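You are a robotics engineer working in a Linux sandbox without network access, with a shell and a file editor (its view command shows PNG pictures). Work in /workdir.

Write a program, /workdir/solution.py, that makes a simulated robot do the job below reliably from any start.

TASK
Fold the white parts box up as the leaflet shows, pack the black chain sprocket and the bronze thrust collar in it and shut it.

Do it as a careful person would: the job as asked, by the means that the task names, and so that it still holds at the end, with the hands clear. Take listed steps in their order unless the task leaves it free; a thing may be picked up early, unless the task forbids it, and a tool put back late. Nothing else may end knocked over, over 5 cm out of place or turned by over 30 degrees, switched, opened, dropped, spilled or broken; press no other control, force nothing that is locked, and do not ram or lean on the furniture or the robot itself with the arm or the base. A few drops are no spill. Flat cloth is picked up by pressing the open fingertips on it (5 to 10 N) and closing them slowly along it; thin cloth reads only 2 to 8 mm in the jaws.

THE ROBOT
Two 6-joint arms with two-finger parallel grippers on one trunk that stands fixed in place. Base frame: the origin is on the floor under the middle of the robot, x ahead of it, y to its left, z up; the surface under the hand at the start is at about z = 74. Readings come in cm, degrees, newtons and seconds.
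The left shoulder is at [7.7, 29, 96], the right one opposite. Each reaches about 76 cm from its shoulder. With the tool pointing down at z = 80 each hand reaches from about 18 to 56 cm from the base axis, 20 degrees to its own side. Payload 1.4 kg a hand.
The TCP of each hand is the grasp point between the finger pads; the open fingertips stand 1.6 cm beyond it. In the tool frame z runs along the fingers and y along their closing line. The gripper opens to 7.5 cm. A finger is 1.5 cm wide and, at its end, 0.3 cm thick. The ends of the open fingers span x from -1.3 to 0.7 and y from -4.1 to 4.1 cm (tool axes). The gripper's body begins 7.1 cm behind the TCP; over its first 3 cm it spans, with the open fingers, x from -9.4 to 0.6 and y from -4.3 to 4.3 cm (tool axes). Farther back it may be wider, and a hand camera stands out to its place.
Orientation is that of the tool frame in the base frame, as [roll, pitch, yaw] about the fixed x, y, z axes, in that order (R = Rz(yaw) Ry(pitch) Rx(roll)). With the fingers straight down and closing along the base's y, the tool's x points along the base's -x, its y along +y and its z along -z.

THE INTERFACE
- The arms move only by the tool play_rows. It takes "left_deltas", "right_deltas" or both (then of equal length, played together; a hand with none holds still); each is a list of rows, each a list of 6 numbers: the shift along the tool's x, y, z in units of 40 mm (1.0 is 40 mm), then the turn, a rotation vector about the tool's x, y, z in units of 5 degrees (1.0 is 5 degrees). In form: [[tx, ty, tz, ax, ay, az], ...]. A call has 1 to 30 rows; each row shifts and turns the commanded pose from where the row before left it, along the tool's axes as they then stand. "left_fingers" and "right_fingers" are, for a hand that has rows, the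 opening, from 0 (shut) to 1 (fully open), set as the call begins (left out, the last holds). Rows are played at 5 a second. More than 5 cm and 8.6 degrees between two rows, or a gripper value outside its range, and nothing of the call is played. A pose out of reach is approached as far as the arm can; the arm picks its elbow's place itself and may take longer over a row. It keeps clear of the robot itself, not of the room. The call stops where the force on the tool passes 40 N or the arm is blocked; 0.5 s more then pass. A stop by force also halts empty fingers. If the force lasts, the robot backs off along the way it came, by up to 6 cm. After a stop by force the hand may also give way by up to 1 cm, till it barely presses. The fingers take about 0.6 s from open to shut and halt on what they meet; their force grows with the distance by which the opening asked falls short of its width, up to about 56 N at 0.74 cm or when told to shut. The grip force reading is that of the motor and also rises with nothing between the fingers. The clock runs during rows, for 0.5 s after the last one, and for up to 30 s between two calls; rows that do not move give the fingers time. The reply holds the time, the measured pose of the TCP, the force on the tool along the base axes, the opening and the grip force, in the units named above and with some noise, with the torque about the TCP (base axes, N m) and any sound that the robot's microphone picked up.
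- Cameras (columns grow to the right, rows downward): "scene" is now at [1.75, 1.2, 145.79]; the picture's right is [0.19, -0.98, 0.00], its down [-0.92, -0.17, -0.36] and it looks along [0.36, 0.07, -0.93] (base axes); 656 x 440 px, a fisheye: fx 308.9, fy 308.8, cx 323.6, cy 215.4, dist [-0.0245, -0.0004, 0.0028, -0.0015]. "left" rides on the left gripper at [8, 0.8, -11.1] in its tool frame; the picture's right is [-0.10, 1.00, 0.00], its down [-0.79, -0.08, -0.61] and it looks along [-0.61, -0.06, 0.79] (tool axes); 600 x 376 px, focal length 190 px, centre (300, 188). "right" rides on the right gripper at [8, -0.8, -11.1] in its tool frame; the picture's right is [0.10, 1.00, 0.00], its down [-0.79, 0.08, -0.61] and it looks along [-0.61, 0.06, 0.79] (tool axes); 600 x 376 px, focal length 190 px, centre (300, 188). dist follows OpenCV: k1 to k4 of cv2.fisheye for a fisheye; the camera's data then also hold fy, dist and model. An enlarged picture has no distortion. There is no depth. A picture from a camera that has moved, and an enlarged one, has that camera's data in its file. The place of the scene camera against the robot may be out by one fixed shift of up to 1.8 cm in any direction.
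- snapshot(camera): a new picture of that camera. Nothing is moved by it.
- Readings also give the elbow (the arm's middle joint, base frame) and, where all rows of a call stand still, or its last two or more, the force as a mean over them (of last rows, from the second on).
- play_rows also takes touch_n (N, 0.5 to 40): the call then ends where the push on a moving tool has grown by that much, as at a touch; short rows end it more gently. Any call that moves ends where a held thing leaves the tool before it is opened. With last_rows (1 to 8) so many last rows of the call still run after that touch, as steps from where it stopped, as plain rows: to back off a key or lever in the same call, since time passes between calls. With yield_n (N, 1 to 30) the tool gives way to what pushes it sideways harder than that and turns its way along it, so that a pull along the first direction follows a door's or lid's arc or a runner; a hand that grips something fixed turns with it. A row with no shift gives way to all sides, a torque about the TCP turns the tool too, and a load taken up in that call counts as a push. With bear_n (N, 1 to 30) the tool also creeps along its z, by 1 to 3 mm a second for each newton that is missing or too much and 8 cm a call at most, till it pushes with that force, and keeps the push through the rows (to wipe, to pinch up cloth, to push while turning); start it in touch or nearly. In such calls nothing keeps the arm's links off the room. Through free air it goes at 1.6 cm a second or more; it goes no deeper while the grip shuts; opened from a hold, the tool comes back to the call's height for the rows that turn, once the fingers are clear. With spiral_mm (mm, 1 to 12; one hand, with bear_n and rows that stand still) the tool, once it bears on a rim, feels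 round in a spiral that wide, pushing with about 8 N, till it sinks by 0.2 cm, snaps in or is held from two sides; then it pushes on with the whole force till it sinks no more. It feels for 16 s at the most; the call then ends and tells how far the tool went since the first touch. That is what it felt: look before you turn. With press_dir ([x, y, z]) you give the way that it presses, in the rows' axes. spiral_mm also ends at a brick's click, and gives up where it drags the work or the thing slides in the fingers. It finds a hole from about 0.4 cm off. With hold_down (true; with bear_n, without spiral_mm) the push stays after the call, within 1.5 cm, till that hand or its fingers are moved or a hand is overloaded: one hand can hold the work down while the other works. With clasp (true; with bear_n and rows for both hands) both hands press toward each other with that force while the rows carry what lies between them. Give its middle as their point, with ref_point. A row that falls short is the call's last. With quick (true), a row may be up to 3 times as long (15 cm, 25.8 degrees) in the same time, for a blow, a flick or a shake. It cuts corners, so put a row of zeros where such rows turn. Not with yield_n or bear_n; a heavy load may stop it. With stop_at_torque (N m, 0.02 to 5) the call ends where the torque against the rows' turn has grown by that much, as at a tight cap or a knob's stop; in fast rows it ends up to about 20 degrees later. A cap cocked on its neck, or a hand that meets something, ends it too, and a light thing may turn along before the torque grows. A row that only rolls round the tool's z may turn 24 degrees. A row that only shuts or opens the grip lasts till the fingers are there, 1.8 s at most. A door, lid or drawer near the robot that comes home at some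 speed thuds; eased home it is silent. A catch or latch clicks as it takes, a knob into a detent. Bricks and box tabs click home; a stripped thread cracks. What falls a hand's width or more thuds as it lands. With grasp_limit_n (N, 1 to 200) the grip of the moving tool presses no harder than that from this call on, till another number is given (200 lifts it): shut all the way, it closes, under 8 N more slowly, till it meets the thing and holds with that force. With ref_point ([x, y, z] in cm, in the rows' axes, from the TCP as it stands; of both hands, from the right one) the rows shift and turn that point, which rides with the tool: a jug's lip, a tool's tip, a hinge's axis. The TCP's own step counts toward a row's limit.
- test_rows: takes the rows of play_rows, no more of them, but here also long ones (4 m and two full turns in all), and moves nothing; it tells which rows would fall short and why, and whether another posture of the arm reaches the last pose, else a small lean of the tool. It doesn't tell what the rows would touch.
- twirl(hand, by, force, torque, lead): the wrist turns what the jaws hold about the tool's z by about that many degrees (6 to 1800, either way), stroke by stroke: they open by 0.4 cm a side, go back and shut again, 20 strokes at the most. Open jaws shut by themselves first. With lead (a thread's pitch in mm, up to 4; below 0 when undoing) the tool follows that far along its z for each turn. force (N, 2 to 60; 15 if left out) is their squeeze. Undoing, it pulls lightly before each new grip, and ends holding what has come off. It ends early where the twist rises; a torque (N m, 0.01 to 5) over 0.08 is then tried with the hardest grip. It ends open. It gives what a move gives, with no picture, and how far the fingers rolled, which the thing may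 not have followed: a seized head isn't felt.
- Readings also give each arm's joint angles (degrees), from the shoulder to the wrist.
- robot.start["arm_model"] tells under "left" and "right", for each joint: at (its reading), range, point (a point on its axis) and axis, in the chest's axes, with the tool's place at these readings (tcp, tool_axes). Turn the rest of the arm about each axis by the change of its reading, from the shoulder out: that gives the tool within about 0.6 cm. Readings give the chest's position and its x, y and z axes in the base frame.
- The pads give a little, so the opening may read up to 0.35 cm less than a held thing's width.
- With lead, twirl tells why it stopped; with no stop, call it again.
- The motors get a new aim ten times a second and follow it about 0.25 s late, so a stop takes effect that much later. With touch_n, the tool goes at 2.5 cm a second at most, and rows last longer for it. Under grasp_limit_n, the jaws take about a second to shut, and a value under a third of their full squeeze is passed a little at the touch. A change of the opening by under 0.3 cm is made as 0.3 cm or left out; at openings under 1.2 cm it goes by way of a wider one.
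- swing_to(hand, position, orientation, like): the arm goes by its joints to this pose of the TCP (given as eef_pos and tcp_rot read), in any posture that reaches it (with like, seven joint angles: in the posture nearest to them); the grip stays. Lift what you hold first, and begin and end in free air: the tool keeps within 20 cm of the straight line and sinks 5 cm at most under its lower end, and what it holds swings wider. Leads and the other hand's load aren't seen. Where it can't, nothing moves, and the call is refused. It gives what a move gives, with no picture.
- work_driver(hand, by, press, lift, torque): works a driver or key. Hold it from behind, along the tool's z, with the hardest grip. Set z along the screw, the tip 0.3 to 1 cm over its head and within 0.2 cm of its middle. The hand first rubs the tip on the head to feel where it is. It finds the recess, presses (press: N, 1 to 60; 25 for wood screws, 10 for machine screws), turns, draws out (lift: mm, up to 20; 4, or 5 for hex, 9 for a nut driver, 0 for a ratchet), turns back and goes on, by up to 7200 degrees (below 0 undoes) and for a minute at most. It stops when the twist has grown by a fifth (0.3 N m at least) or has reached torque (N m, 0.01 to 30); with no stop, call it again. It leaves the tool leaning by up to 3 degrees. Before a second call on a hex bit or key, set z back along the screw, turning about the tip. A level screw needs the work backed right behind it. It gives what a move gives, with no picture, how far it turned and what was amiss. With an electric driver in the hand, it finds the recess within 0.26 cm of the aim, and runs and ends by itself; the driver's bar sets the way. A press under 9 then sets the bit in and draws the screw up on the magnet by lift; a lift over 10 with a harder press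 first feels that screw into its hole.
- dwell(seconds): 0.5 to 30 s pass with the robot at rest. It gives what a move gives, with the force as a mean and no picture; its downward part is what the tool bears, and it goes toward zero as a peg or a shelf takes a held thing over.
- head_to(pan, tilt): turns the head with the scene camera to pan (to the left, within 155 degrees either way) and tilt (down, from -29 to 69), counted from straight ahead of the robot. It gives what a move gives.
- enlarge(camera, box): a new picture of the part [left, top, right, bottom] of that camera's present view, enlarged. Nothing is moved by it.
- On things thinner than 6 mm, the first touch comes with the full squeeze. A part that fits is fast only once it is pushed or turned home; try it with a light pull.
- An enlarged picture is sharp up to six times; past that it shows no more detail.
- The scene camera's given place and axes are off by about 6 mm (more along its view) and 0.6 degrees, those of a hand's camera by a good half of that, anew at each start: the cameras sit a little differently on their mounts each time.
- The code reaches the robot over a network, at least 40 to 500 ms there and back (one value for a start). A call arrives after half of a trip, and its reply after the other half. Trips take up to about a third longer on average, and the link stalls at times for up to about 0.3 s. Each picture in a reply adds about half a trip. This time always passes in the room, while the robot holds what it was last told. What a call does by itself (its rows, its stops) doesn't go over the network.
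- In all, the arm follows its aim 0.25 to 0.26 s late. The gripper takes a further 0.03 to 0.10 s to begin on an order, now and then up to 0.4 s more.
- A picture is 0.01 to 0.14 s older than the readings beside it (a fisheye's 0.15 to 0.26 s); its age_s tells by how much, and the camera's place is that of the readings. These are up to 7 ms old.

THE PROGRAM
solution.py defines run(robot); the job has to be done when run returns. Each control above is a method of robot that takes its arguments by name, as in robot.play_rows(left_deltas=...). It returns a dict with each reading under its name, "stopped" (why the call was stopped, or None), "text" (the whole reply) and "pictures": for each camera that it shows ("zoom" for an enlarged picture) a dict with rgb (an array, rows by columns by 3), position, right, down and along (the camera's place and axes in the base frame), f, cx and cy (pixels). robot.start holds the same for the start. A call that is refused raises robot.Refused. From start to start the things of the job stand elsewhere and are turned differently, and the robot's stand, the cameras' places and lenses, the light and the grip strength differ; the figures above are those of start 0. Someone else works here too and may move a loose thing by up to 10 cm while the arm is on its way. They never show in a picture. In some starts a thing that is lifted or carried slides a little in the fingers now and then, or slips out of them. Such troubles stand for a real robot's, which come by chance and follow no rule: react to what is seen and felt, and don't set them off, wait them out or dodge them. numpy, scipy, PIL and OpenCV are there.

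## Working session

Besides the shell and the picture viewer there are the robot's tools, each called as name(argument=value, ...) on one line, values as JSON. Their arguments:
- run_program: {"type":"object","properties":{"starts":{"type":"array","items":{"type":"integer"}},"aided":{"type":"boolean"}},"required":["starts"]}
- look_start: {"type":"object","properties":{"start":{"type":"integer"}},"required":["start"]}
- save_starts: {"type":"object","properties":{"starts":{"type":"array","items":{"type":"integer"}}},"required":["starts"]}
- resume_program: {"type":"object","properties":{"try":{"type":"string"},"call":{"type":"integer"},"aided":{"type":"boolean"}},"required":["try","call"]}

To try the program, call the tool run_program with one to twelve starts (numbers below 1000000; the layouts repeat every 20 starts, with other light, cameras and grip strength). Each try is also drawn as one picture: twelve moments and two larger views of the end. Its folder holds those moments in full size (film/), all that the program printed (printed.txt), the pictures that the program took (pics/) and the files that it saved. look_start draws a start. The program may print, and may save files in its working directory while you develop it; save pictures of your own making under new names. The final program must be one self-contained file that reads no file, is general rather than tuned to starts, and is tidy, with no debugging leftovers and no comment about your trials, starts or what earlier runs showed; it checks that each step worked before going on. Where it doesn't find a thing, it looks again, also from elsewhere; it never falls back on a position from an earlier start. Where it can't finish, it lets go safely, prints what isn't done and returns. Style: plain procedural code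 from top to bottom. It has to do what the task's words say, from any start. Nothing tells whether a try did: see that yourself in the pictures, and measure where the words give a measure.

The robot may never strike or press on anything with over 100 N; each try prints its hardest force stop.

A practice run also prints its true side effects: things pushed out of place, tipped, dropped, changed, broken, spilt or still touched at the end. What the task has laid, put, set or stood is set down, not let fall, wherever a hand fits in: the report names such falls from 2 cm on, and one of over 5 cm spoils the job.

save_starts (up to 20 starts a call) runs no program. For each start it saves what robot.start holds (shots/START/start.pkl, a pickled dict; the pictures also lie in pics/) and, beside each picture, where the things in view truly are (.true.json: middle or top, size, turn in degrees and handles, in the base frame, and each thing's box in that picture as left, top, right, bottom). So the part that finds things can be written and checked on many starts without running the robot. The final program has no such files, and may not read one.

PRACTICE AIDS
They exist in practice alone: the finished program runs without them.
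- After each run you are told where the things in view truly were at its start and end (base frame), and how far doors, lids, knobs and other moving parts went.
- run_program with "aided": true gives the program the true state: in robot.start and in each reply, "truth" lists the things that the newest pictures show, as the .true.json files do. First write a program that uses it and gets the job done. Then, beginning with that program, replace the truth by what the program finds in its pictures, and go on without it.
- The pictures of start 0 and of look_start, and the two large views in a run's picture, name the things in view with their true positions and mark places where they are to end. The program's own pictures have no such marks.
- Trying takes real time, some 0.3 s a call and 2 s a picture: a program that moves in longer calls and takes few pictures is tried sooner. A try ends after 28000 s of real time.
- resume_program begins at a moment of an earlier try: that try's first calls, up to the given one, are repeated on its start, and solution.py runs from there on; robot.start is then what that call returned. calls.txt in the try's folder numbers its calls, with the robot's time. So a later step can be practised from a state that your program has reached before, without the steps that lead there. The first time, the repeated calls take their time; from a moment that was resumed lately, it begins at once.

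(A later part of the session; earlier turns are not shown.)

```bash
cd /workdir && sed -n 1,420p solution.py
```

```text
"""Folds the white parts box, packs the sprocket and the collar in it and shuts it.

Lengths are in cm. The box frame has its origin on the table under the middle of the
box's floor, u across the box, v towards the lid and w up.
"""
from contextlib import suppress
from functools import partial
from itertools import product
from types import SimpleNamespace

import cv2
import numpy as np
from scipy.ndimage import map_coordinates
from scipy.spatial.transform import Rotation

TABLE = 74.0
HANDS = ("left", "right")
S = SimpleNamespace()  # the robot, its arms and the estimate of the scene


class Failed(Exception):
    """A step that can't be finished."""


# ---------------------------------------------------------------- arm geometry

JOINTS = [0, 1, 3, 4, 5, 6]  # the real joints among the seven that are read
OPEN = 7.5


def spin(axis, angle):
    """Rotation about x, y or z (0, 1, 2) by an angle or an array of angles."""
    R = np.zeros(np.shape(angle) + (3, 3))
    i, j = (axis + 1) % 3, (axis + 2) % 3
    R[..., axis, axis] = 1
    R[..., i, i] = R[..., j, j] = np.cos(angle)
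    R[..., j, i] = np.sin(angle)
    R[..., i, j] = -np.sin(angle)
    return R


def matrix(vector):
    return Rotation.from_rotvec(vector).as_matrix()


def rotvec(R):
    return Rotation.from_matrix(R).as_rotvec()


def norm(vectors):
    return np.linalg.norm(vectors, axis=-1)


def make_arm(start, hand):
    """Link lengths and joint ranges from the robot's own arm model."""
    model = start["arm_model"][hand]
    point, axis = np.array(model["point"])[JOINTS], np.array(model["axis"])[JOINTS]
    at = np.radians(model["at"])[JOINTS]
    wrist = point[5] + (point[4] - point[5]) @ axis[5] * axis[5]
    fore = point[3] - point[2]
    return SimpleNamespace(
        hand=hand,
        loaded=False,
        adrift=False,
        sign=axis[0, 2],
        base=np.r_[point[0, :2], point[1, 2]] + np.round(start["chest position"], 1),
        links=np.array([norm((point[1] - point[0])[:2]), norm(point[2] - point[1]),
                        norm(fore), norm(wrist - point[3])]),
        bend=at[1] + at[2] - np.arctan2(norm(fore[:2]), fore[2]),
        wrist=np.array(model["tool_axes"]) @ (wrist - model["tcp"]),
        limits=np.radians(model["range"])[JOINTS])


def forward(arm, q):
    """The joints' points and axes, the TCP and the tool's axes for joint angles q (..., 6)."""
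    q1, q2, q3, q4, q5, q6 = np.moveaxis(q, -1, 0)
    plane = spin(2, arm.sign * q1)
    points = [arm.base + 0 * plane[..., 0]]
    for length, pitch in zip(arm.links, (np.pi / 2, q2, q2 + q3 - arm.bend, q2 + q3 + q4)):
        points.append(points[-1] + length * (plane @ spin(1, pitch))[..., 2])
    pitched = plane @ spin(1, q2 + q3 + q4)
    R = pitched @ spin(0, arm.sign * (q5 - np.pi / 2)) @ spin(2, arm.sign * q6)
    axes = [arm.sign * plane[..., 2], plane[..., 1], plane[..., 1], plane[..., 1],
            arm.sign * pitched[..., 0], arm.sign * R[..., 2]]
    return np.stack(points + points[-1:], -2), np.stack(axes, -2), points[-1] - R @ arm.wrist, R


def inverse(arm, p, R):
    """Joint angles for TCP poses, without regard to the joints' ranges."""
    shoulder, upper, fore, drop = arm.links
    W = p + R @ arm.wrist - arm.base
    azimuth = np.arctan2(W[..., 1], W[..., 0])
    M = spin(2, -azimuth) @ R
    pitch = np.arctan2(M[..., 0, 2], M[..., 2, 2]) % (2 * np.pi)
    r = norm(W[..., :2]) - shoulder - drop * np.sin(pitch)
    z = W[..., 2] - drop * np.cos(pitch)
    elbow = np.arccos(np.clip((r * r + z * z - upper ** 2 - fore ** 2) / (2 * upper * fore), -1, 1))
    q2 = np.arctan2(r, z) - np.arctan2(fore * np.sin(elbow), upper + fore * np.cos(elbow))
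    q3 = elbow + arm.bend
    return np.stack([arm.sign * azimuth, q2, q3, pitch - q2 - q3,
                     np.pi / 2 - arm.sign * np.arcsin(M[..., 1, 2]),
                     arm.sign * np.arctan2(M[..., 1, 0], M[..., 1, 1])], -1)


def slack(arm, q):
    """How far (degrees) the joints are from their stops and the elbow from being stretched."""
    room = np.minimum(q - arm.limits[:, 0], arm.limits[:, 1] - q).min(-1)
    return np.degrees(np.minimum(room, q[..., 2] - arm.bend - 0.25))


def sag(arm, q):
    """By how much the links hang off the motors' angles under their weight."""
    points, axes, p, R = forward(arm, q)
    tool = p + R @ [-4.4, 0, -10]
    loads = np.stack([tool, points[..., 3, :], tool, tool, tool, tool], -2)
    torque = (np.cross(loads - points, [0, 0, -0.01]) * axes).sum(-1)
    return np.radians([0, 3, 0, 8.5, 6, 0]) * torque


def balls(arm, q, opening):
    """Spheres (x, y, z, radius) that fill out the gripper, the wrist and the arm."""
    finger = [(0.05, 0.12, 1.2, 0.45), (0.1, 0.3, -1, 0.6), (-2, 0.3, -1, 0.6), (-0.2, 0.6, -3.5, 0.9),
              (-2.2, 0.6, -3.5, 0.9), (-4.2, 0.6, -3.5, 0.9), (-0.5, 1.2, -6, 1.2), (-3.2, 1.2, -6, 1.2),
              (-5.8, 1.2, -6, 1.2), (-8.4, 1.2, -6.4, 1.2)]
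    tool = [(x, side * (opening / 2 + y), z, r) for x, y, z, r in finger for side in (1, -1)]
    tool += [(x, y, -8.6, 1.5) for x in (-8.2, -5.7, -3.2, -0.7) for y in (-3.4, 0, 3.4)]
    tool += [(-4.4, 0, z, 3.2) for z in (-11, -14, -17)]
    tool = np.array(tool + [(8.7, 0, -12, 1.8), (1.5, 0, -12.3, 0.6), (4.5, 0, -12.3, 0.6)])
    points, axes, p, R = forward(arm, q)
    shoulder, elbow, knuckle, wrist = np.moveaxis(points[..., 1:5, :], -2, 0)
    centres = [wrist - 2.4 * arm.sign * axes[..., 4, :], (wrist + knuckle) / 2]
    centres += [elbow + (knuckle - elbow) * t for t in np.linspace(0, 1, 7)]
    centres += [shoulder + (elbow - shoulder) * t for t in (0.3, 0.5, 0.7, 0.85)]
    centres = np.concatenate([p[..., None, :] + tool[:, :3] @ np.swapaxes(R, -1, -2),
                              np.stack(centres, -2)], -2)
    return centres, np.r_[tool[:, 3], 3.0, 3.0, [3.5] * 11]


# ---------------------------------------------------------------- the blank

HALF_CARD = 0.15


def mirrored(half):
    return half + [(-u, v) for u, v in reversed(half)]


def make_panels():
    """Each panel: its parent, a point on its crease, the way it lies from there, its outline."""
    panels = {
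        "floor": (None, (0, 0), (0, 1), mirrored([(7.65, -7.65), (7.65, 7.65)])),
        "front": ("floor", (0, -7.65), (0, -1), mirrored([(7.82, -13.19), (7.82, -7.65)])),
        "top": ("front", (0, -13.19), (0, -1), mirrored([(7.45, -13.84), (7.45, -13.19)])),
        "inner": ("top", (0, -13.84), (0, -1), mirrored([(7.1, -19.2), (7.42, -13.84)])),
        "back": ("floor", (0, 7.65), (0, 1), mirrored([(7.66, 7.65), (7.66, 13.14)])),
        "lid": ("back", (0, 13.14), (0, 1), mirrored([(7.25, 13.14), (7.25, 27.49)])),
        "flap": ("lid", (0, 27.49), (0, 1), mirrored([(6.76, 27.49), (5.56, 32.2)]))}
    side = [(7.65, -7.35), (13.17, -7.35), (13.17, 7.35), (7.65, 7.35)]
    ear = [(8.0, 7.35), (12.98, 7.35), (12.98, 11.33), (11.98, 13.35), (8.0, 13.35)]
    wing = [(7.22, 13.84), (8.14, 14.04), (9.23, 14.77), (10.57, 16.43), (11.9, 19.0), (11.9, 25.05),
            (7.22, 26.89)]
    for s in (-1, 1):
        panels["side", s] = ("floor", (s * 7.65, 0), (s, 0), np.array(side)[::s] * (s, 1))
        panels["wing", s] = ("lid", (s * 7.22, 0), (s, 0), np.array(wing)[::s] * (s, 1))
        for t in (-1, 1):
            panels["ear", s, t] = (("side", s), (0, t * 7.35), (0, t), np.array(ear)[::s * t] * (s, t))
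    return panels


PANELS = make_panels()
NAMES = list(PANELS)


def lineage(name):
    return [] if name is None else [name] + lineage(PANELS[name][0])


MOVES = np.array([[crease in lineage(name) for crease in NAMES] for name in NAMES])


def list_edges(step=0.5):
    """Points along the floor's slots, both rims of all cut edges and the creases; their normals and panels."""
    points, normals = [], []
    for s in (-1, 1):
        points += [(s * u, -7 - 0.24 * t, HALF_CARD) for u in np.arange(2.8, 5.7, step) for t in (-1, 1)]
        normals += [(0, t, 0) for _ in np.arange(2.8, 5.7, step) for t in (-1, 1)]
        points += [(s * 4.2 - 1.8 * t, -7, HALF_CARD) for t in (-1, 1)] * 4
        normals += [(t, 0, 0) for t in (-1, 1)] * 4
    owners = [0] * len(points)
    for k, (name, (_, _, _, outline)) in enumerate(PANELS.items()):
        creases = [PANELS[other][1:3] for other in NAMES[1:] if name in (other, PANELS[other][0])]
        for a, b in zip(np.array(outline), np.roll(outline, -1, axis=0)):
            length = norm(b - a)
            folded = any(max(abs((a - at) @ out), abs((b - at) @ out)) < 0.1 for at, out in creases)
            count = int(length / step / (1 + 0.5 * folded)) * (length > 1)
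            for t in (np.arange(count) + 0.8) / (count + 0.6):
                u, v = a + (b - a) * t
                tab = name == "inner" and v < -19.19 and 2.2 < abs(u) < 6.1
                if not tab or 2.8 < abs(u) < 5.5:
                    for w in (0,) if folded else (HALF_CARD, -HALF_CARD):
                        points.append((u, v - 0.3 * tab, w))
                        normals.append(((b - a)[1] / length, (a - b)[0] / length, 0))
                        owners.append(k)
    return np.array(points), np.array(normals), np.array(owners)


EDGE, EDGE_OUT, EDGE_PANEL = list_edges()
EDGE_FOLDED = EDGE[:, 2] == 0

# The estimate: the box's x, y and yaw, its creases' angles, each arm's joint offsets and camera
# mount, the scene camera's mount, and the play of the joints in the newest picture.
POSE = slice(0, 3)
CREASES = slice(3, 17)
MOUNT = {"left": slice(17, 29), "right": slice(29, 41), "scene": slice(41, 47)}
PLAY = slice(47, 53)
SLOT = {name: 2 + k for k, name in enumerate(NAMES)}


def angle(name):
    return np.degrees(S.x[SLOT[name]])


def assume(names, degrees):
    S.x[[SLOT[name] for name in names]] = np.radians(degrees)


def panel_frames(x):
    """For each panel, the rotation and shift from the flat blank to the room, and its crease."""
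    turns, shifts = [spin(2, x[2])], [np.array([x[0], x[1], TABLE + HALF_CARD])]
    axes, pivots = [np.array([0, 0, 1.0])], [shifts[0]]
    for name in NAMES[1:]:
        parent, at, out, _ = PANELS[name]
        R, t = turns[NAMES.index(parent)], shifts[NAMES.index(parent)]
        at, axis = np.array([*at, 0]), np.array([out[1], -out[0], 0.0])
        fold = spin(int(out[0] != 0), x[SLOT[name]] * axis.sum())
        turns.append(R @ fold)
        shifts.append(t + R @ (at - fold @ at))
        axes.append(R @ axis)
        pivots.append(t + R @ at)
    return np.array(turns), np.array(shifts), np.array(axes), np.array(pivots)


# ---------------------------------------------------------------- moving the arms

LAG_UP = np.radians([0.42, 1.12, 0.85, 1.25, 1.1, 0.9])  # how far friction makes the joints trail
LAG_DOWN = np.radians([0.45, 1.45, 1.05, 1.3, 1.1, 1.0])
BACKLASH = np.array([0.42, 0.08, 0.04, 0.03, 0.13, 0.07])  # the links trail by this share of it again
STIFFNESS = np.array([70, 80, 80, 10, 10, 10]) * 100.0  # N cm per radian
DOWN = np.diag([-1.0, 1, -1])
TIP = np.array([0.05, 0, 1.6])  # between the fingertips, in the tool frame


def other(arm):
    return S.arms[HANDS[arm.hand == "left"]]


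def read(reply):
    """Takes in the readings of a reply."""
    for hand, arm in S.arms.items():
        R = Rotation.from_euler("xyz", reply[hand + "_tcp_rot"], degrees=True).as_matrix()
        arm.q = inverse(arm, np.array(reply[hand + "_eef_pos"]), R)
        arm.opening, arm.felt = reply[hand + "_opening"], np.array(reply[hand + "_force"])
        if reply["stopped"]:
            arm.sent, arm.adrift = arm.q, True
    return reply


def to_room(points, R):
    """Poses in the box frame as poses in the room."""
    turn = spin(2, S.x[2])
    return np.array(points, float) @ turn.T + [S.x[0], S.x[1], TABLE], turn @ R


def to_box(point, R):
    turn = spin(2, S.x[2])
    return (point - [S.x[0], S.x[1], TABLE]) @ turn, turn.T @ R


def aims_for(arm, points, R, at=TIP):
    """The joint readings at which the tool's point `at` truly is at these poses in the room."""
    q = inverse(arm, points - R @ at, R)
    return q - S.x[MOUNT[arm.hand]][:6] - sag(arm, q)


def pose_at(arm, aim, at=TIP):
    _, _, p, R = forward(arm, link_angles(arm, aim, 0, S.x))
    return p + R @ at, R


def where(arm, at=TIP):
    """Where a point of the tool is now, in the box frame."""
    _, _, p, R = forward(arm, link_angles(arm, arm.q, arm.sent - arm.q, S.x))
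    return (p + R @ at - [S.x[0], S.x[1], TABLE]) @ spin(2, S.x[2])


def straight(start, poses, speed, turn_speed):
    """A pose for each row along straight lines from start through these poses."""
    points, turns = [], []
    for (p0, R0), (p1, R1) in zip([start] + poses, poses):
        turn = rotvec(R0.T @ R1)
        count = int(max(norm(p1 - p0) / speed, np.degrees(norm(turn)) / turn_speed) * 5) + 1
        shares = np.arange(1, count + 1)[:, None] / count
        points.append(p0 + (p1 - p0) * shares)
        turns.append(R0 @ matrix(turn * shares))
    return np.concatenate(points), np.concatenate(turns)


def rows_for(arm, aims, force=None, at=TIP):
    """The rows that run the joints through these aims, leading them by their lag and by the force to be given."""
    if slack(arm, np.array(aims)).min() < -2:
        raise Failed(f"a pose is out of the {arm.hand} arm's reach")
    start_force = arm.force
    arm.force = start_force if force is None else spin(2, S.x[2]) @ force
    rows, (_, _, p0, R0) = [], forward(arm, arm.sent)
    for k, aim in enumerate(aims):
        points, axes, p, R = forward(arm, aim)
        push = start_force + (arm.force - start_force) * (k + 1) / len(aims)
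        give = np.cross(axes, p + R @ at - points) @ push / STIFFNESS
        arm.lag = np.clip(arm.lag + 12 * (aim - arm.aim), -LAG_DOWN, LAG_UP)
        arm.aim, arm.sent = aim, np.clip(aim + arm.lag * (1 + BACKLASH) + give, *arm.limits.T)
        for p1, R1 in zip(*straight((p0, R0), [forward(arm, arm.sent)[2:]], 24, 42)):
            rows.append(np.r_[(p1 - p0) @ R0 / 4, np.degrees(rotvec(R0.T @ R1)) / 5].tolist())
            p0, R0 = p1, R1
    return rows


def play(arm, aims, opening=None, force=None, at=TIP, **options):
    """Runs an arm through these aims and checks that it gets there."""
    start_force, rows = arm.force, rows_for(arm, aims, force, at)
    if opening is not None:
        options = {arm.hand + "_fingers": float(np.clip(opening / OPEN, 0, 1)), "grasp_limit_n": 200, **options}
    for k in range(0, len(rows), 30):
        reply = read(S.robot.play_rows(**{arm.hand + "_deltas": rows[k:k + 30]}, **options))
        S.heard += reply["text"]
        if "left the tool" in str(reply["stopped"]) and not arm.loaded:  # card that bends away between the fingers
            if norm(other(arm).force):
                play(other(arm), [other(arm).aim] * 2)
            return play(arm, aims[np.argmin(norm(np.array(aims) - arm.q)):], at=at, **options)
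        if reply["stopped"]:
            arrived = norm(pose_at(arm, arm.q)[0] - pose_at(arm, arm.aim)[0]) < 1.6
            if arrived and "blocked" in reply["stopped"] and norm(start_force) + norm(arm.force) > 3:
                return  # a pressing hand counts as blocked
            arm.aim, arm.force = arm.q, np.zeros(3)
            raise Failed(f"the {arm.hand} hand stopped short: {reply['stopped']}")
        arm.adrift |= "out of reach" in reply["text"]
    if "out of reach" in reply["text"] and norm(pose_at(arm, arm.q)[0] - pose_at(arm, arm.aim)[0]) > 3:
        raise Failed(f"the {arm.hand} hand can't get there")


def move(arm, poses, at=TIP, speed=8, turn_speed=30, rows=0, **options):
    """Takes the tool's point `at` through poses of the box frame, in at least so many rows."""
    way = straight(pose_at(arm, arm.aim, at), [to_room(*pose) for pose in poses], speed, turn_speed)
    aims = list(aims_for(arm, *way, at))
    play(arm, aims + aims[-1:] * max(1, int(rows) - len(aims)), at=at, **options)


def swing(arm, aim):
    """Goes there by the robot's own means, which also sets the commanded pose anew."""
    _, _, p, R = forward(arm, aim)
    try:
        read(S.robot.swing_to(hand=arm.hand, position=p.tolist(), like=np.insert(np.degrees(aim), 2, 0).tolist(),
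                              orientation=Rotation.from_matrix(R).as_euler("xyz", degrees=True).tolist()))
    except S.robot.Refused as refusal:
        raise Failed(f"the {arm.hand} arm finds no way: {refusal}") from refusal
    arm.sent, arm.aim, arm.force, arm.adrift = aim, arm.q, np.zeros(3), False
    arm.lag = np.clip(aim - arm.q, -LAG_DOWN, LAG_UP)


def glide(arm, aim, **options):
    """Goes there through free air, all joints turning evenly; the arm draws back where something is in its way."""
    distance = norm(forward(arm, aim)[2] - forward(arm, arm.aim)[2])
    shares = np.linspace(0, 1, int(max(distance / 4, np.degrees(abs(aim - arm.aim).max()) / 7)) + 2)[1:, None]
    bows = np.arange(4)[:, None, None] * np.sin(np.pi * shares) * np.radians([0, -9, 6, 1, 0, 0])
    paths = arm.aim + (aim - arm.aim) * shares + bows
    centres, radii = balls(arm, paths, OPEN)
    ease = np.minimum((room_gap(centres) - radii).min(2), slack(arm, paths))
    path = paths[np.argmax(np.minimum(ease, 2).sum(1) - 0.3 * np.arange(4))]
    play(arm, list(path) + [aim], force=np.zeros(3), **options)


def pointing(heading, lean=0, towards=0):
    """The tool pointing down, its camera towards heading, its top leaning that way (degrees)."""
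    axis = spin(2, np.radians(towards))[:, 1]
    return matrix(axis * np.radians(lean)) @ spin(2, np.radians(heading + 180)) @ DOWN


def rise(arm, height):
    """Lifts the fingertips straight up to that height over the table, if they are lower."""
    point, R = pose_at(arm, arm.aim)
    if point[2] < TABLE + height - 0.5:
        aims = aims_for(arm, *straight((point, R), [(np.r_[point[:2], TABLE + height], R)], 12, 30))
        play(arm, list(np.clip(aims, *(arm.limits + [0.03, -0.03]).T)), force=np.zeros(3))


def parked(arm, wrist):
    """The joints with the hand out of the way at its own side, the last one at this angle."""
    return np.r_[inverse(arm, np.array([27, -38 * arm.sign, 99.0]), DOWN)[:5], wrist]


def park(arm):
    if norm(parked(arm, arm.aim[5]) - arm.aim) > 0.1:
        rise(arm, S.safe_height)
        glide(arm, parked(arm, arm.aim[5]))


def travel(arm, point, R, opening, alone=True):
    """Takes a hand over the box's walls to a pose above them."""
    goal = aims_for(arm, *to_room(point, R))
    if alone:
        park(other(arm))
    elif abs(goal[5] - arm.aim[5]) > 0.5:
        glide(arm, parked(arm, goal[5]))
    if norm(pose_at(arm, goal)[0] - pose_at(arm, arm.aim)[0]) > 7 or norm(goal - arm.aim) > 0.5:
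        rise(arm, S.safe_height)
    glide(arm, goal, opening=opening)
    if arm.adrift:
        swing(arm, goal)


def touch_down(arm, pose, force, **options):
```

```bash
cd /workdir && cat src/g_fold.py src/l_lid.py src/m_steps.py src/n_main.py src/z_run.py
```

```text
# ---------------------------------------------------------------- folding flaps that lie on the table

KEPT = 0.59  # the share of a bend that a crease keeps when it has been held for some seconds
HOLD_ROWS = 22
MOST_LEAN = 42


def arc(start, end, step=5.5):
    return np.linspace(start, end, int(abs(end - start) / step) + 2)


def expect(name, degrees):
    """Notes about where a crease should now rest, and that the box may have shifted."""
    assume([name], degrees)
    loosen(POSE, [0.75, 0.75, 0.03])


def leaning(work, lean):
    """The tool with its fingers closing across the crease and its top leaning inwards."""
    return pointing(work.heading, lean, np.degrees(np.arctan2(-work.out[1], -work.out[0])))


def slope(work, degrees):
    return work.out * np.cos(np.radians(degrees)) + [0, 0, np.sin(np.radians(degrees))]


def pinned(work, inside, lean, opening, up=0):
    """The pose with the inner fingertip on the card, that far inside the crease."""
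    point = work.origin - inside * work.out + [0, 0, 2 * HALF_CARD + up]
    return point + slope(work, lean) * opening / 2, leaning(work, lean)


def farness(work):
    """1 for a flap that points away from the arm, -1 for one that points at it."""
    away = work.origin - to_box(work.arm.base, DOWN)[0]
    return work.out @ away / norm(away)


def ways_to_fold(name, low_only=False):
    """Each hand and heading that might work across this flap's crease."""
    _, at, out, outline = PANELS[name]
    ways, out = [], np.array([*out, 0.0])
    for arm in S.arms.values():
        for heading in (90, 270) if out[0] else (0, 180):
            along = [0, 22 * (name[0] == "wing"), 0] + 3.2 * (name == "flap") * pointing(heading)[:, 0]
            work = SimpleNamespace(arm=arm, name=name, heading=heading, out=out, origin=along + [*at, 0],
                                   length=((np.array(outline) - at) @ out[:2]).max())
            poses = [pinned(work, 1, -7, OPEN), pinned(work, 2, -3, OPEN, 10), pinned(work, 1, MOST_LEAN, 6.5)]
            if not low_only:
                poses += [pinned(work, 4.4, 32, 1.5), pinned(work, 1, MOST_LEAN, 1)]
            work.poses, work.ready = [(arm, poses, 6)], poses[1]
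            ways.append(work)
    return ways


def pin(work, inside, lean, force):
    """Sets the open fingers across the flap and presses the inner one on the card."""
    inside -= 0.1 + 0.25 * farness(work)
    move(work.arm, [pinned(work, inside, lean, OPEN, up) for up in (6, 1)], opening=OPEN)
    move(work.arm, [pinned(work, inside, lean, OPEN, -0.3)], speed=2, force=[0, 0, -4], rows=4)
    move(work.arm, [pinned(work, inside, lean, OPEN)], force=[0, 0, -force], rows=6)


def unpin(work, inside, lean):
    move(work.arm, [pinned(work, inside, max(lean - 6, -2), OPEN)], opening=OPEN, force=[0, 0, -4], rows=3)
    move(work.arm, [pinned(work, inside, 15, OPEN, 4)], force=[0, 0, 0])
    expect(work.name, 25)


def pick_up(work, tilt):
    """Spans a flat flap with the fingertips, one in its crease and one at its edge, and tips it up."""
    arm, span, far = work.arm, work.length - 0.6, farness(work)
    lean = np.interp(angle(work.name), [0, 15], [tilt - 4.6 + 0.7 * far, -1])  # load tips the tool towards the robot
    with suppress(Failed):
        pin(work, OPEN - 0.55 - work.length, lean, 23 + 3 * far)
        move(arm, [pinned(work, 0.55 + 0.15 * far, lean, span + 0.52)], rows=5, opening=span)
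        for goal, turn_speed in ((4, 7), (MOST_LEAN, 20)):
            if arm.opening > span + 0.07:
                poses, lean = [pinned(work, 0.5, x, span + 0.42 - x / 60) for x in arc(lean, goal)[1:]], goal
                move(arm, poses, turn_speed=turn_speed, force=[0, 0, goal / 10 - 21 - 3 * far])
        if lean == MOST_LEAN:
            move(arm, poses[-1:], force=[0, 0, -13], rows=HOLD_ROWS)
    unpin(work, 0.8, lean)


def prise(work, most):
    """Pins the blank with one fingertip and levers a low flap up with the other, at most to this angle."""
    arm, lean = work.arm, -1
    inside = 0.6 * (OPEN - work.length * np.cos(np.radians(angle(work.name))))
    narrowest = np.cos(np.radians([MOST_LEAN, most - MOST_LEAN])) @ [inside, work.length]
    with suppress(Failed):
        pin(work, inside, lean, 22)
        move(arm, [pinned(work, inside, lean, OPEN - 1)], rows=7, opening=narrowest, grasp_limit_n=10)
        press = 22 - np.clip(arm.felt[2] - 22, -3, 5)
        for goal, turn_speed in ((4, 7), (17, 30), (30, 30), (MOST_LEAN, 20)):
            inside = (work.origin - where(arm) + slope(work, lean) * arm.opening / 2) @ work.out
            poses, lean = [pinned(work, inside, x, arm.opening - x / 60) for x in arc(lean, goal)[1:]], goal
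            move(arm, poses, turn_speed=turn_speed, force=[0, 0, goal / 5.5 - press])
        move(arm, poses[-1:], force=[0, 0, -13], rows=HOLD_ROWS)
    unpin(work, inside, lean)


def press_over(work, top):
    """Pins the blank with one fingertip, closes the other over a standing flap and holds it bent."""
    arm = work.arm
    inside = min(OPEN - 1.2 - work.length * np.cos(np.radians(angle(work.name))), 4.5)
    pin(work, inside, 0, 16)
    for degrees, lean, rows in ((90, 15, 3), (122, 32, 3), (top, 32, 30), (122, 32, 3), (70, 10, 3)):
        a, b = np.radians([degrees, lean])
        gap = inside * np.cos(b) + work.length * np.cos(a - b)
        if degrees > 90 + lean:
            gap = (inside * np.sin(a) + HALF_CARD * (1 + np.cos(a))) / np.sin(a - b)
        move(arm, [pinned(work, inside, lean, gap)], opening=gap - 0.2, rows=rows, grasp_limit_n=30)
    move(arm, [pinned(work, inside, 10, gap, 0.5), pinned(work, inside, 0, gap, 6)], force=[0, 0, 0])
    expect(work.name, KEPT * top)


def fold_flap(ways, least, most=172):
    """Raises a flap off the table and overbends it, at most so far, until it stays at no less than this angle."""
    name, top = ways[0].name, None
    for tilt in (1.2, 3, 0, 4.5) * 4:
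        work = arrive(ways)
        start = angle(name)
        if start > least:
            return
        S.doubt = {name: (0, 120)}
        if start < 13:
            pick_up(work, tilt)
        elif start < 56:
            prise(work, min(most, 122))
        else:
            top = min(top + (least + 5 - start) / KEPT if top else (least + 5) / KEPT, most)
            press_over(work, top)
            least -= 0.5 * (top == most)  # bent all the way, a crease has little more to give
    raise Failed(f"the {name} won't stay up")


# ---------------------------------------------------------------- shutting the lid

LIFTED = (54, 2, 70)  # the angles of the back wall, the lid and its flap as the lid is held up
PUSH_AT = 6.2  # how far from its hinge the lid is pushed
HOVER = 150  # the lid's slope as its flap is pushed in
WATCH = (-12.5, 10.5)  # from where the other hand watches the lid
# The angles of the back wall and the lid, the tool's lean and its opening.
LID_PATH = ((40, 10, -55, 0), (60, 26, -52, 3.7), (75, 37, -46, OPEN), (92, 47, -42, OPEN), (92, 57, -43, OPEN))


def lid_slope():
    """The lid's angle to the table: 0 where it lies open, 180 where it is shut."""
    return angle("back") + angle("lid")


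def lid_end():
    return on_panel("lid", [0, 27.49, 0], {})[0]


def tilted(way, point, lean):
    """A pose of the hand at the lid, which also leans towards the robot to spare its wrist."""
    return point + 1.2 * pointing(way.heading)[:, 0], leaning(way, lean) @ spin(1, -0.2 - 0.007 * abs(lean))


def by_flap(way, back, lid, flap, radius=2.6):
    """The pose with the fingers along the lid's flap."""
    point = on_panel("flap", [0, 27.49 + radius, 0], {"back": back, "lid": lid, "flap": flap})[0]
    return tilted(way, point, back + lid + flap - 90)


def under_lid(way, end, depth):
    """The pose with the shut fingers that far in under the lid's end."""
    lean = LID_PATH[0][2]
    point, inward = end + 1.8 * slope(way, lean), slope(way, lean - 90)
    return tilted(way, point + inward * min(depth, (point[2] - 1.1) / -inward[2]), lean)


def on_lid(way, back, lid, lean, opening=OPEN):
    """The pose with the inner fingertip on the lid's outer face."""
    point = on_panel("lid", [0, 13.14 + PUSH_AT, -HALF_CARD - 0.15], {"back": back, "lid": lid})[0]
    return tilted(way, point + slope(way, lean) * opening / 2, lean)


def ways_to_shut():
    ways = []
    for arm, heading, turn in product(S.arms.values(), (0, 180), (0, 20)):
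        way = SimpleNamespace(arm=arm, name="lid", heading=heading, out=np.array([0, 1.0, 0]))
        way.front = partial(at_front, 90 - turn * np.cos(np.radians(heading)), u=1.2 * np.cos(np.radians(heading)))
        way.ready = tilted(way, [0, 25, 18], 0)
        poses = [way.ready, by_flap(way, 0, 0, 56), by_flap(way, *LIFTED)]
        poses += [under_lid(way, np.array([0, 26, height]), depth) for height, depth in ((14, -2), (7, -2), (7, 6))]
        poses += [on_lid(way, *state) for state in LID_PATH[::2]] + [on_lid(way, 90, 78, -24), on_lid(way, 90, 90, -12)]
        holder = [way.front(-8, 9)] + [way.front()] * 7 + [way.front(-5.6, 9.5), way.front(-6.4), way.front(*WATCH)]
        way.poses = [(arm, poses, 6), (other(arm), holder, 0)]
        ways.append(way)
    return ways


def lift_lid(way):
    """Lifts the lid by its flap until it stays well clear of the table."""
    arm = way.arm
    for _ in range(3):
        if lid_end()[2] > 4.2 or lid_slope() > 30:
            return
        start = np.array([angle(name) for name in ("back", "lid", "flap")])
        rest = np.array([24, 0, start[2]])
        S.doubt, S.safe_height = {"back": (0, 39), "lid": (0, 15)}, 16
        move(arm, [by_flap(way, *start, radius) for radius in (7, 2.6)], opening=4)
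        move(arm, [by_flap(way, *start)], opening=0, rows=4, grasp_limit_n=30)
        move(arm, [by_flap(way, *x) for x in np.linspace(start, LIFTED, 8)], speed=10)
        move(arm, [by_flap(way, *LIFTED)], rows=HOLD_ROWS)
        move(arm, [by_flap(way, *x) for x in np.linspace(LIFTED, rest, 4)], speed=10)
        move(arm, [by_flap(way, *rest)], opening=4, rows=2)
        move(arm, [by_flap(way, *rest, 7), way.ready])
        expect("back", rest[0])
        look(arm)
    raise Failed("the lid won't stay up")


def inner_tip(way):
    """The tip of the finger that is on the lid, in the tool frame."""
    return TIP - [0, np.sign(way.ready[1][1, 1]) * OPEN / 2, 0]


def turn_lid(way, degrees, rows=6, **options):
    """Turns the hand on the lid about the lid's hinge, to this slope."""
    arm, tip, hinge = way.arm, inner_tip(way), on_panel("lid", [0, 13.14, 0], {})[0]
    point, R = to_box(*pose_at(arm, arm.aim, tip))
    turns = spin(0, np.radians(degrees - way.slope) * np.arange(1, rows + 1) / rows)
    play(arm, aims_for(arm, *to_room(hinge + turns @ (point - hinge), turns @ R), tip), at=tip, **options)
    way.slope, S.x[SLOT["lid"]] = degrees, np.radians(degrees - angle("back"))


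def watch_lid(way, **ranges):
    """Looks at the lid with the other hand's camera, these creases being in doubt. Gives its slope."""
    loosen(POSE, [0.6, 0.6, 0.02])
    view = picture(other(way.arm).hand)
    if not see(view, ranges) or lid_slope() > 161 and parts_inside(view):  # a shut lid has the open box's outline
        raise Failed("the lid isn't seen over the box")
    return lid_slope()


def at_flap(way, degrees):
    """The pose with the other hand's fingertips on the outer face of the flap at this angle."""
    point = on_panel("flap", [0, 27.49 + 3.5, -HALF_CARD], {"flap": degrees})[0]
    return way.front(point[1] - 0.43, point[2] - 0.34)


def swing_lid(way):
    """Pushes the back wall up and the lid over. The outer finger ends behind the wall, as a stop for the box."""
    arm, holder = way.arm, other(way.arm)
    if lid_slope() < 60:
        point, R = under_lid(way, lid_end(), -2)
        move(arm, [(np.r_[point[:2], 16], R), (point, R), under_lid(way, lid_end(), 6)], opening=0)
    S.doubt, S.safe_height = {"back": (0, 90), "lid": (0, 96)}, 20
    for state in LID_PATH:
        move(arm, [on_lid(way, *state)], speed=6, opening=state[3])
    way.slope = HOVER
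    assume(("back", *BACK_EARS, "lid"), [90, 90, 90, state[1]])
    move(holder, [way.front(-7.1, 6.9)], force=[0, 0, 0], rows=2)
    move(holder, [way.front(-12, 8), way.front(*WATCH)])


def push_flap(way, depth):
    """Pushes the flap in over the front wall and holds it so while both hands go down with the lid, then lets go."""
    holder = other(way.arm)
    poses = [at_flap(way, x) for x in arc(min(angle("flap"), 65) - 28, 120 + 16 * depth, 10)]
    move(holder, [way.front(WATCH[0], poses[0][0][2]), poses[0]])
    move(holder, poses[1:], speed=3)
    descent = [to_room(*way.front(depth + np.interp(height, [6, 6.7, 9], [-5.9, -5.4, -5.2]), height))
               for height in np.linspace(poses[-1][0][2], 6, 12)]
    rows = rows_for(holder, aims_for(holder, *map(np.array, zip(*descent))))
    turn_lid(way, 162, len(rows), force=[0, 0, -1], **{holder.hand + "_deltas": rows})
    turn_lid(way, 166, 4, force=[0, 0, -3])
    move(holder, [way.front(-8, 6.6), way.front(-12, 8), way.front(*WATCH)], speed=5)
    turn_lid(way, 169, 3)
    turn_lid(way, HOVER, 10, force=[0, 0, 0])
    assume(["back"], 87)


def tuck_flap(way):
    """Works the flap in behind the front wall. Once it is there, the lid no longer rises with the hand."""
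    depths = [0, 0.3, 0.6]
    for _ in range(12):
        seen = watch_lid(way, lid=(45, 93), flap=(45, 96))
        if seen > 161:
            return
        way.slope = seen
        if abs(seen - HOVER) > 3:
            turn_lid(way, HOVER)
        elif depths:
            push_flap(way, depths.pop(0))
        else:
            break
    raise Failed("the flap doesn't go in")


def press_home(way):
    """Presses the lid down flush with the walls or, if it won't stay so, as far as it goes."""
    arm, tip = way.arm, inner_tip(way)
    turn_lid(way, 181, 10)
    assume(["flap"], 90)
    point, R = to_box(*pose_at(arm, arm.aim, tip))
    for press in (2.5, 12):
        move(arm, [(point, R)], tip, speed=2, force=[0, 0, -press], rows=HOLD_ROWS + 6)
        move(arm, [(point + [0, 0.3, 2.2], R)], tip, speed=2, force=[0, 0, 0], rows=10)
        if watch_lid(way, lid=(69, 96)) > 176.5:
            break
    move(arm, [(point + [0, 2, 8], R)], tip, rows=12)
    if watch_lid(way, lid=(39, 96)) < 174:
        raise Failed("the lid doesn't stay shut")
    S.doubt, S.safe_height = {}, 11


def shut_lid(ways):
    """Shuts the box; the other hand holds it down at first and then tucks the flap in."""
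    mend_ears()
    way = arrive(ways)
    if lid_slope() > 174 and not parts_inside(picture(way.arm.hand)):
        return
    holder = other(way.arm)
    travel(holder, *way.front(-8, 9), 0, alone=False)
    touch_down(holder, way.front(), 12)
    loosen(POSE, [0.3, 0.3, 0.02])
    look(way.arm)
    held_at = where(holder)
    lift_lid(way)
    if where(holder)[2] < held_at[2] - 1:
        raise Failed("the holding hand has slipped off the front wall")
    swing_lid(way)
    flap = angle("flap")
    try:
        tuck_flap(way)
        press_home(way)
    except Failed:
        assume(("flap", *BACK_EARS), [flap, EAR_LEAST[1], EAR_LEAST[1]])  # an ear may have been in the way
        raise


# ---------------------------------------------------------------- the job

def list_steps():
    """Each step's name, its function, the ways to do it and the angles for its flap."""
    far = 1 if np.cos(S.x[2]) > 0 else -1
    steps = [("creasing the inner wall", fold_flap, ways_to_fold("inner", low_only=True), 15)]
    steps += [("raising a side wall", fold_flap, ways_to_fold(("side", s)), SIDE_LEAST) for s in (far, -far)]
    steps += [("turning an ear in", fold_ear, ways_to_turn(("ear", s, t), on_blank(*hold)))
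              for t, hold in ((-1, (20, 10)), (1, (-10.5, -30))) for s in (-far, far)]
    steps += [("rolling the front wall", roll_front, ways_to_roll())]
    # The wings have to lean in a little, or they land on the side walls.
    steps += [("folding a wing", fold_flap, ways_to_fold(("wing", s)), 91) for s in (far, -far)]
    # The flap is left springy: by pressing on the front wall it keeps the lid shut.
    steps += [("folding the lid's flap", fold_flap, ways_to_fold("flap"), 50, 113)]
    return steps + [("packing the parts", pack, ways_to_pack()), ("shutting the lid", shut_lid, ways_to_shut())]


def let_go():
    """Eases both hands off whatever they touch and parks them."""
    for arm in sorted(S.arms.values(), key=lambda arm: arm.force[2], reverse=True):
        if arm.loaded and arm.opening > 2:
            point, R = pose_at(arm, arm.aim)
            with suppress(Failed):
                move(arm, [to_box(np.r_[point[:2], TABLE + HUB_GRIP], R)], touch_n=8)
        arm.loaded, (point, R) = False, pose_at(arm, arm.aim)
        if point[2] < TABLE + S.safe_height - 0.5:
            with suppress(Failed):
                move(arm, [to_box(point, R)], opening=arm.opening + 2.5, force=[0, 0, 0], rows=3)
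                move(arm, [to_box(point - R[:, 2] * min(4, TABLE + S.safe_height - point[2]), R)])
            with suppress(Failed):
                rise(arm, S.safe_height + 1)
        with suppress(Failed):
            park(arm)
        swing(arm, parked(arm, 0))


def attempt(step, *arguments):
    """Does a step; where it goes wrong, lets go, finds everything anew and tries again."""
    for tries_left in reversed(range(6)):
        try:
            return step(*arguments)
        except Failed as trouble:
            if not tries_left:
                raise
            print(f"{trouble}; trying again")
            let_go()
            with suppress(Failed):
                find_box(12, 30)
            find_parts(len(S.parts))


def run(robot):
    to_do = ["folding the box", "packing the parts", "shutting the lid"]
    try:
        get_ready(robot)
        for arm in S.arms.values():
            attempt(calibrate, arm)
        attempt(put_aside)
        steps = list_steps()
        for k, (_, step, *arguments) in enumerate(steps):
            to_do = [name for name, *_ in steps[k:]]
            S.next_steps = [ways for _, _, ways, *_ in steps[k + 1:]]
            attempt(step, *arguments)
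        print("The box is folded, packed and shut.")
    except Exception as trouble:  # whatever it is, the hands have to let go
        print(f"Stopped, because {trouble}. Not done: {', '.join(to_do)}.")
    with suppress(Failed, robot.Refused):
        let_go()
```

```bash
cd /workdir; ls pics tmp | head -150; cat tmp/sheet.py
```

```text
pics:

tmp:
a.png
a0.png
a24.png
a58.png
ac.py
all.sh
all.txt
an.py
an2.py
an3.py
an4.py
an5.py
an6.py
aside_mc.py
b.png
bench.png
cal.pkl
cal1.py
cal2.py
cal3.py
d1.py
d2.pkl
d2.py
d3.py
disc_ev.py
disc_set.py
discs.pkl
dr.py
dr2.py
dry_0.txt
dry_1.txt
dry_10.txt
dry_11.txt
dry_12.txt
dry_13.txt
dry_14.txt
dry_15.txt
dry_16.txt
dry_17.txt
dry_18.txt
dry_19.txt
dry_2.txt
dry_3.txt
dry_4.txt
dry_5.txt
dry_6.txt
dry_7.txt
dry_8.txt
dry_9.txt
e.py
e1.py
e2.py
e3.py
e4.py
e5.py
e6.py
e_prise.py
ears.py
ed1.py
ed2.py
ed3.py
ed4.py
ed5.py
ed6.py
f.sh
f1.py
f2.py
f3.py
final_094.py
final_103.py
final_105.py
final_109.py
first_look.py
fitout.py
g.py
g.sh
g_fold_sweep.py
in1.py
lay.py
leanlook.py
lid.py
lid2.py
lidchk.py
ll2.py
ll3.py
m0.png
m1.png
m1.py
m2.py
map.py
new.txt
o.txt
o1
o1.txt
o2
o2.txt
o_045_0.png
o_045_1.png
o_045_2.png
o_045_3.png
o_045_4.png
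o_045_5.png
o_045_6.png
o_045_7.png
o_045_8.png
o_045_9.png
o_046_0.png
o_046_1.png
o_046_2.png
o_046_3.png
o_046_4.png
o_048_5.png
o_048_6.png
o_048_7.png
o_048_8.png
o_048_9.png
old.txt
old_fold.py
ops1.py
ops2.py
ops3.py
ops4.py
ov.py
p.sh
plate.py
prstat.py
prstat2.py
q.py
r.py
r1.py
r118.py
rect.py
room.json
run_all.py
run_from.py
run_lid.py
run_lid2.py
run_lid3.py
run_lid4.py
run_lid_main.py
run_r2.py
run_r3.py
run_r4.py
run_r5.py
run_roll.py
s1.py
seq.py
import cv2,glob,numpy as np,sys
d=sys.argv[1]; ims=[]
for n in sys.argv[2:]:
    f=glob.glob(f'runs/{d}/pics/{int(n):03d}_*.png')[0]; im=cv2.resize(cv2.imread(f),(540,338)); cv2.putText(im,f.split('/')[-1],(4,16),0,.6,(0,0,255),2); ims.append(im)
ims+=[ims[0]*0]*(-len(ims)%3); cv2.imwrite('tmp/a.png',np.vstack([np.hstack(ims[i:i+3]) for i in range(0,len(ims),3)]))
```

```bash
cd /workdir && ls runs | head -30; ls runs/001*/pics runs/002*/pics 2>/dev/null | head -60; grep -l zoom runs/00*/calls.txt | head; ls runs/00*/pics/*zoom* | head -20
```

```text
002_start1
003_start1
004_start1
005_start1
006_start1
007_start19
008_start19
009_start6
010_start6
011_start6
012_start6
013_start6
014_start6
015_start6
016_start6
017_start6
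018_start6
019_start6
020_start6
021_start6
022_start6
023_start0
024_start1
024_start6
025_start0
026_start0
026_start13
027_start0
028_start0
029_start0
runs/002_start1/pics:
003_zoom.png
runs/002_start1/pics/003_zoom.png
runs/003_start1/pics/008_zoom.png
```

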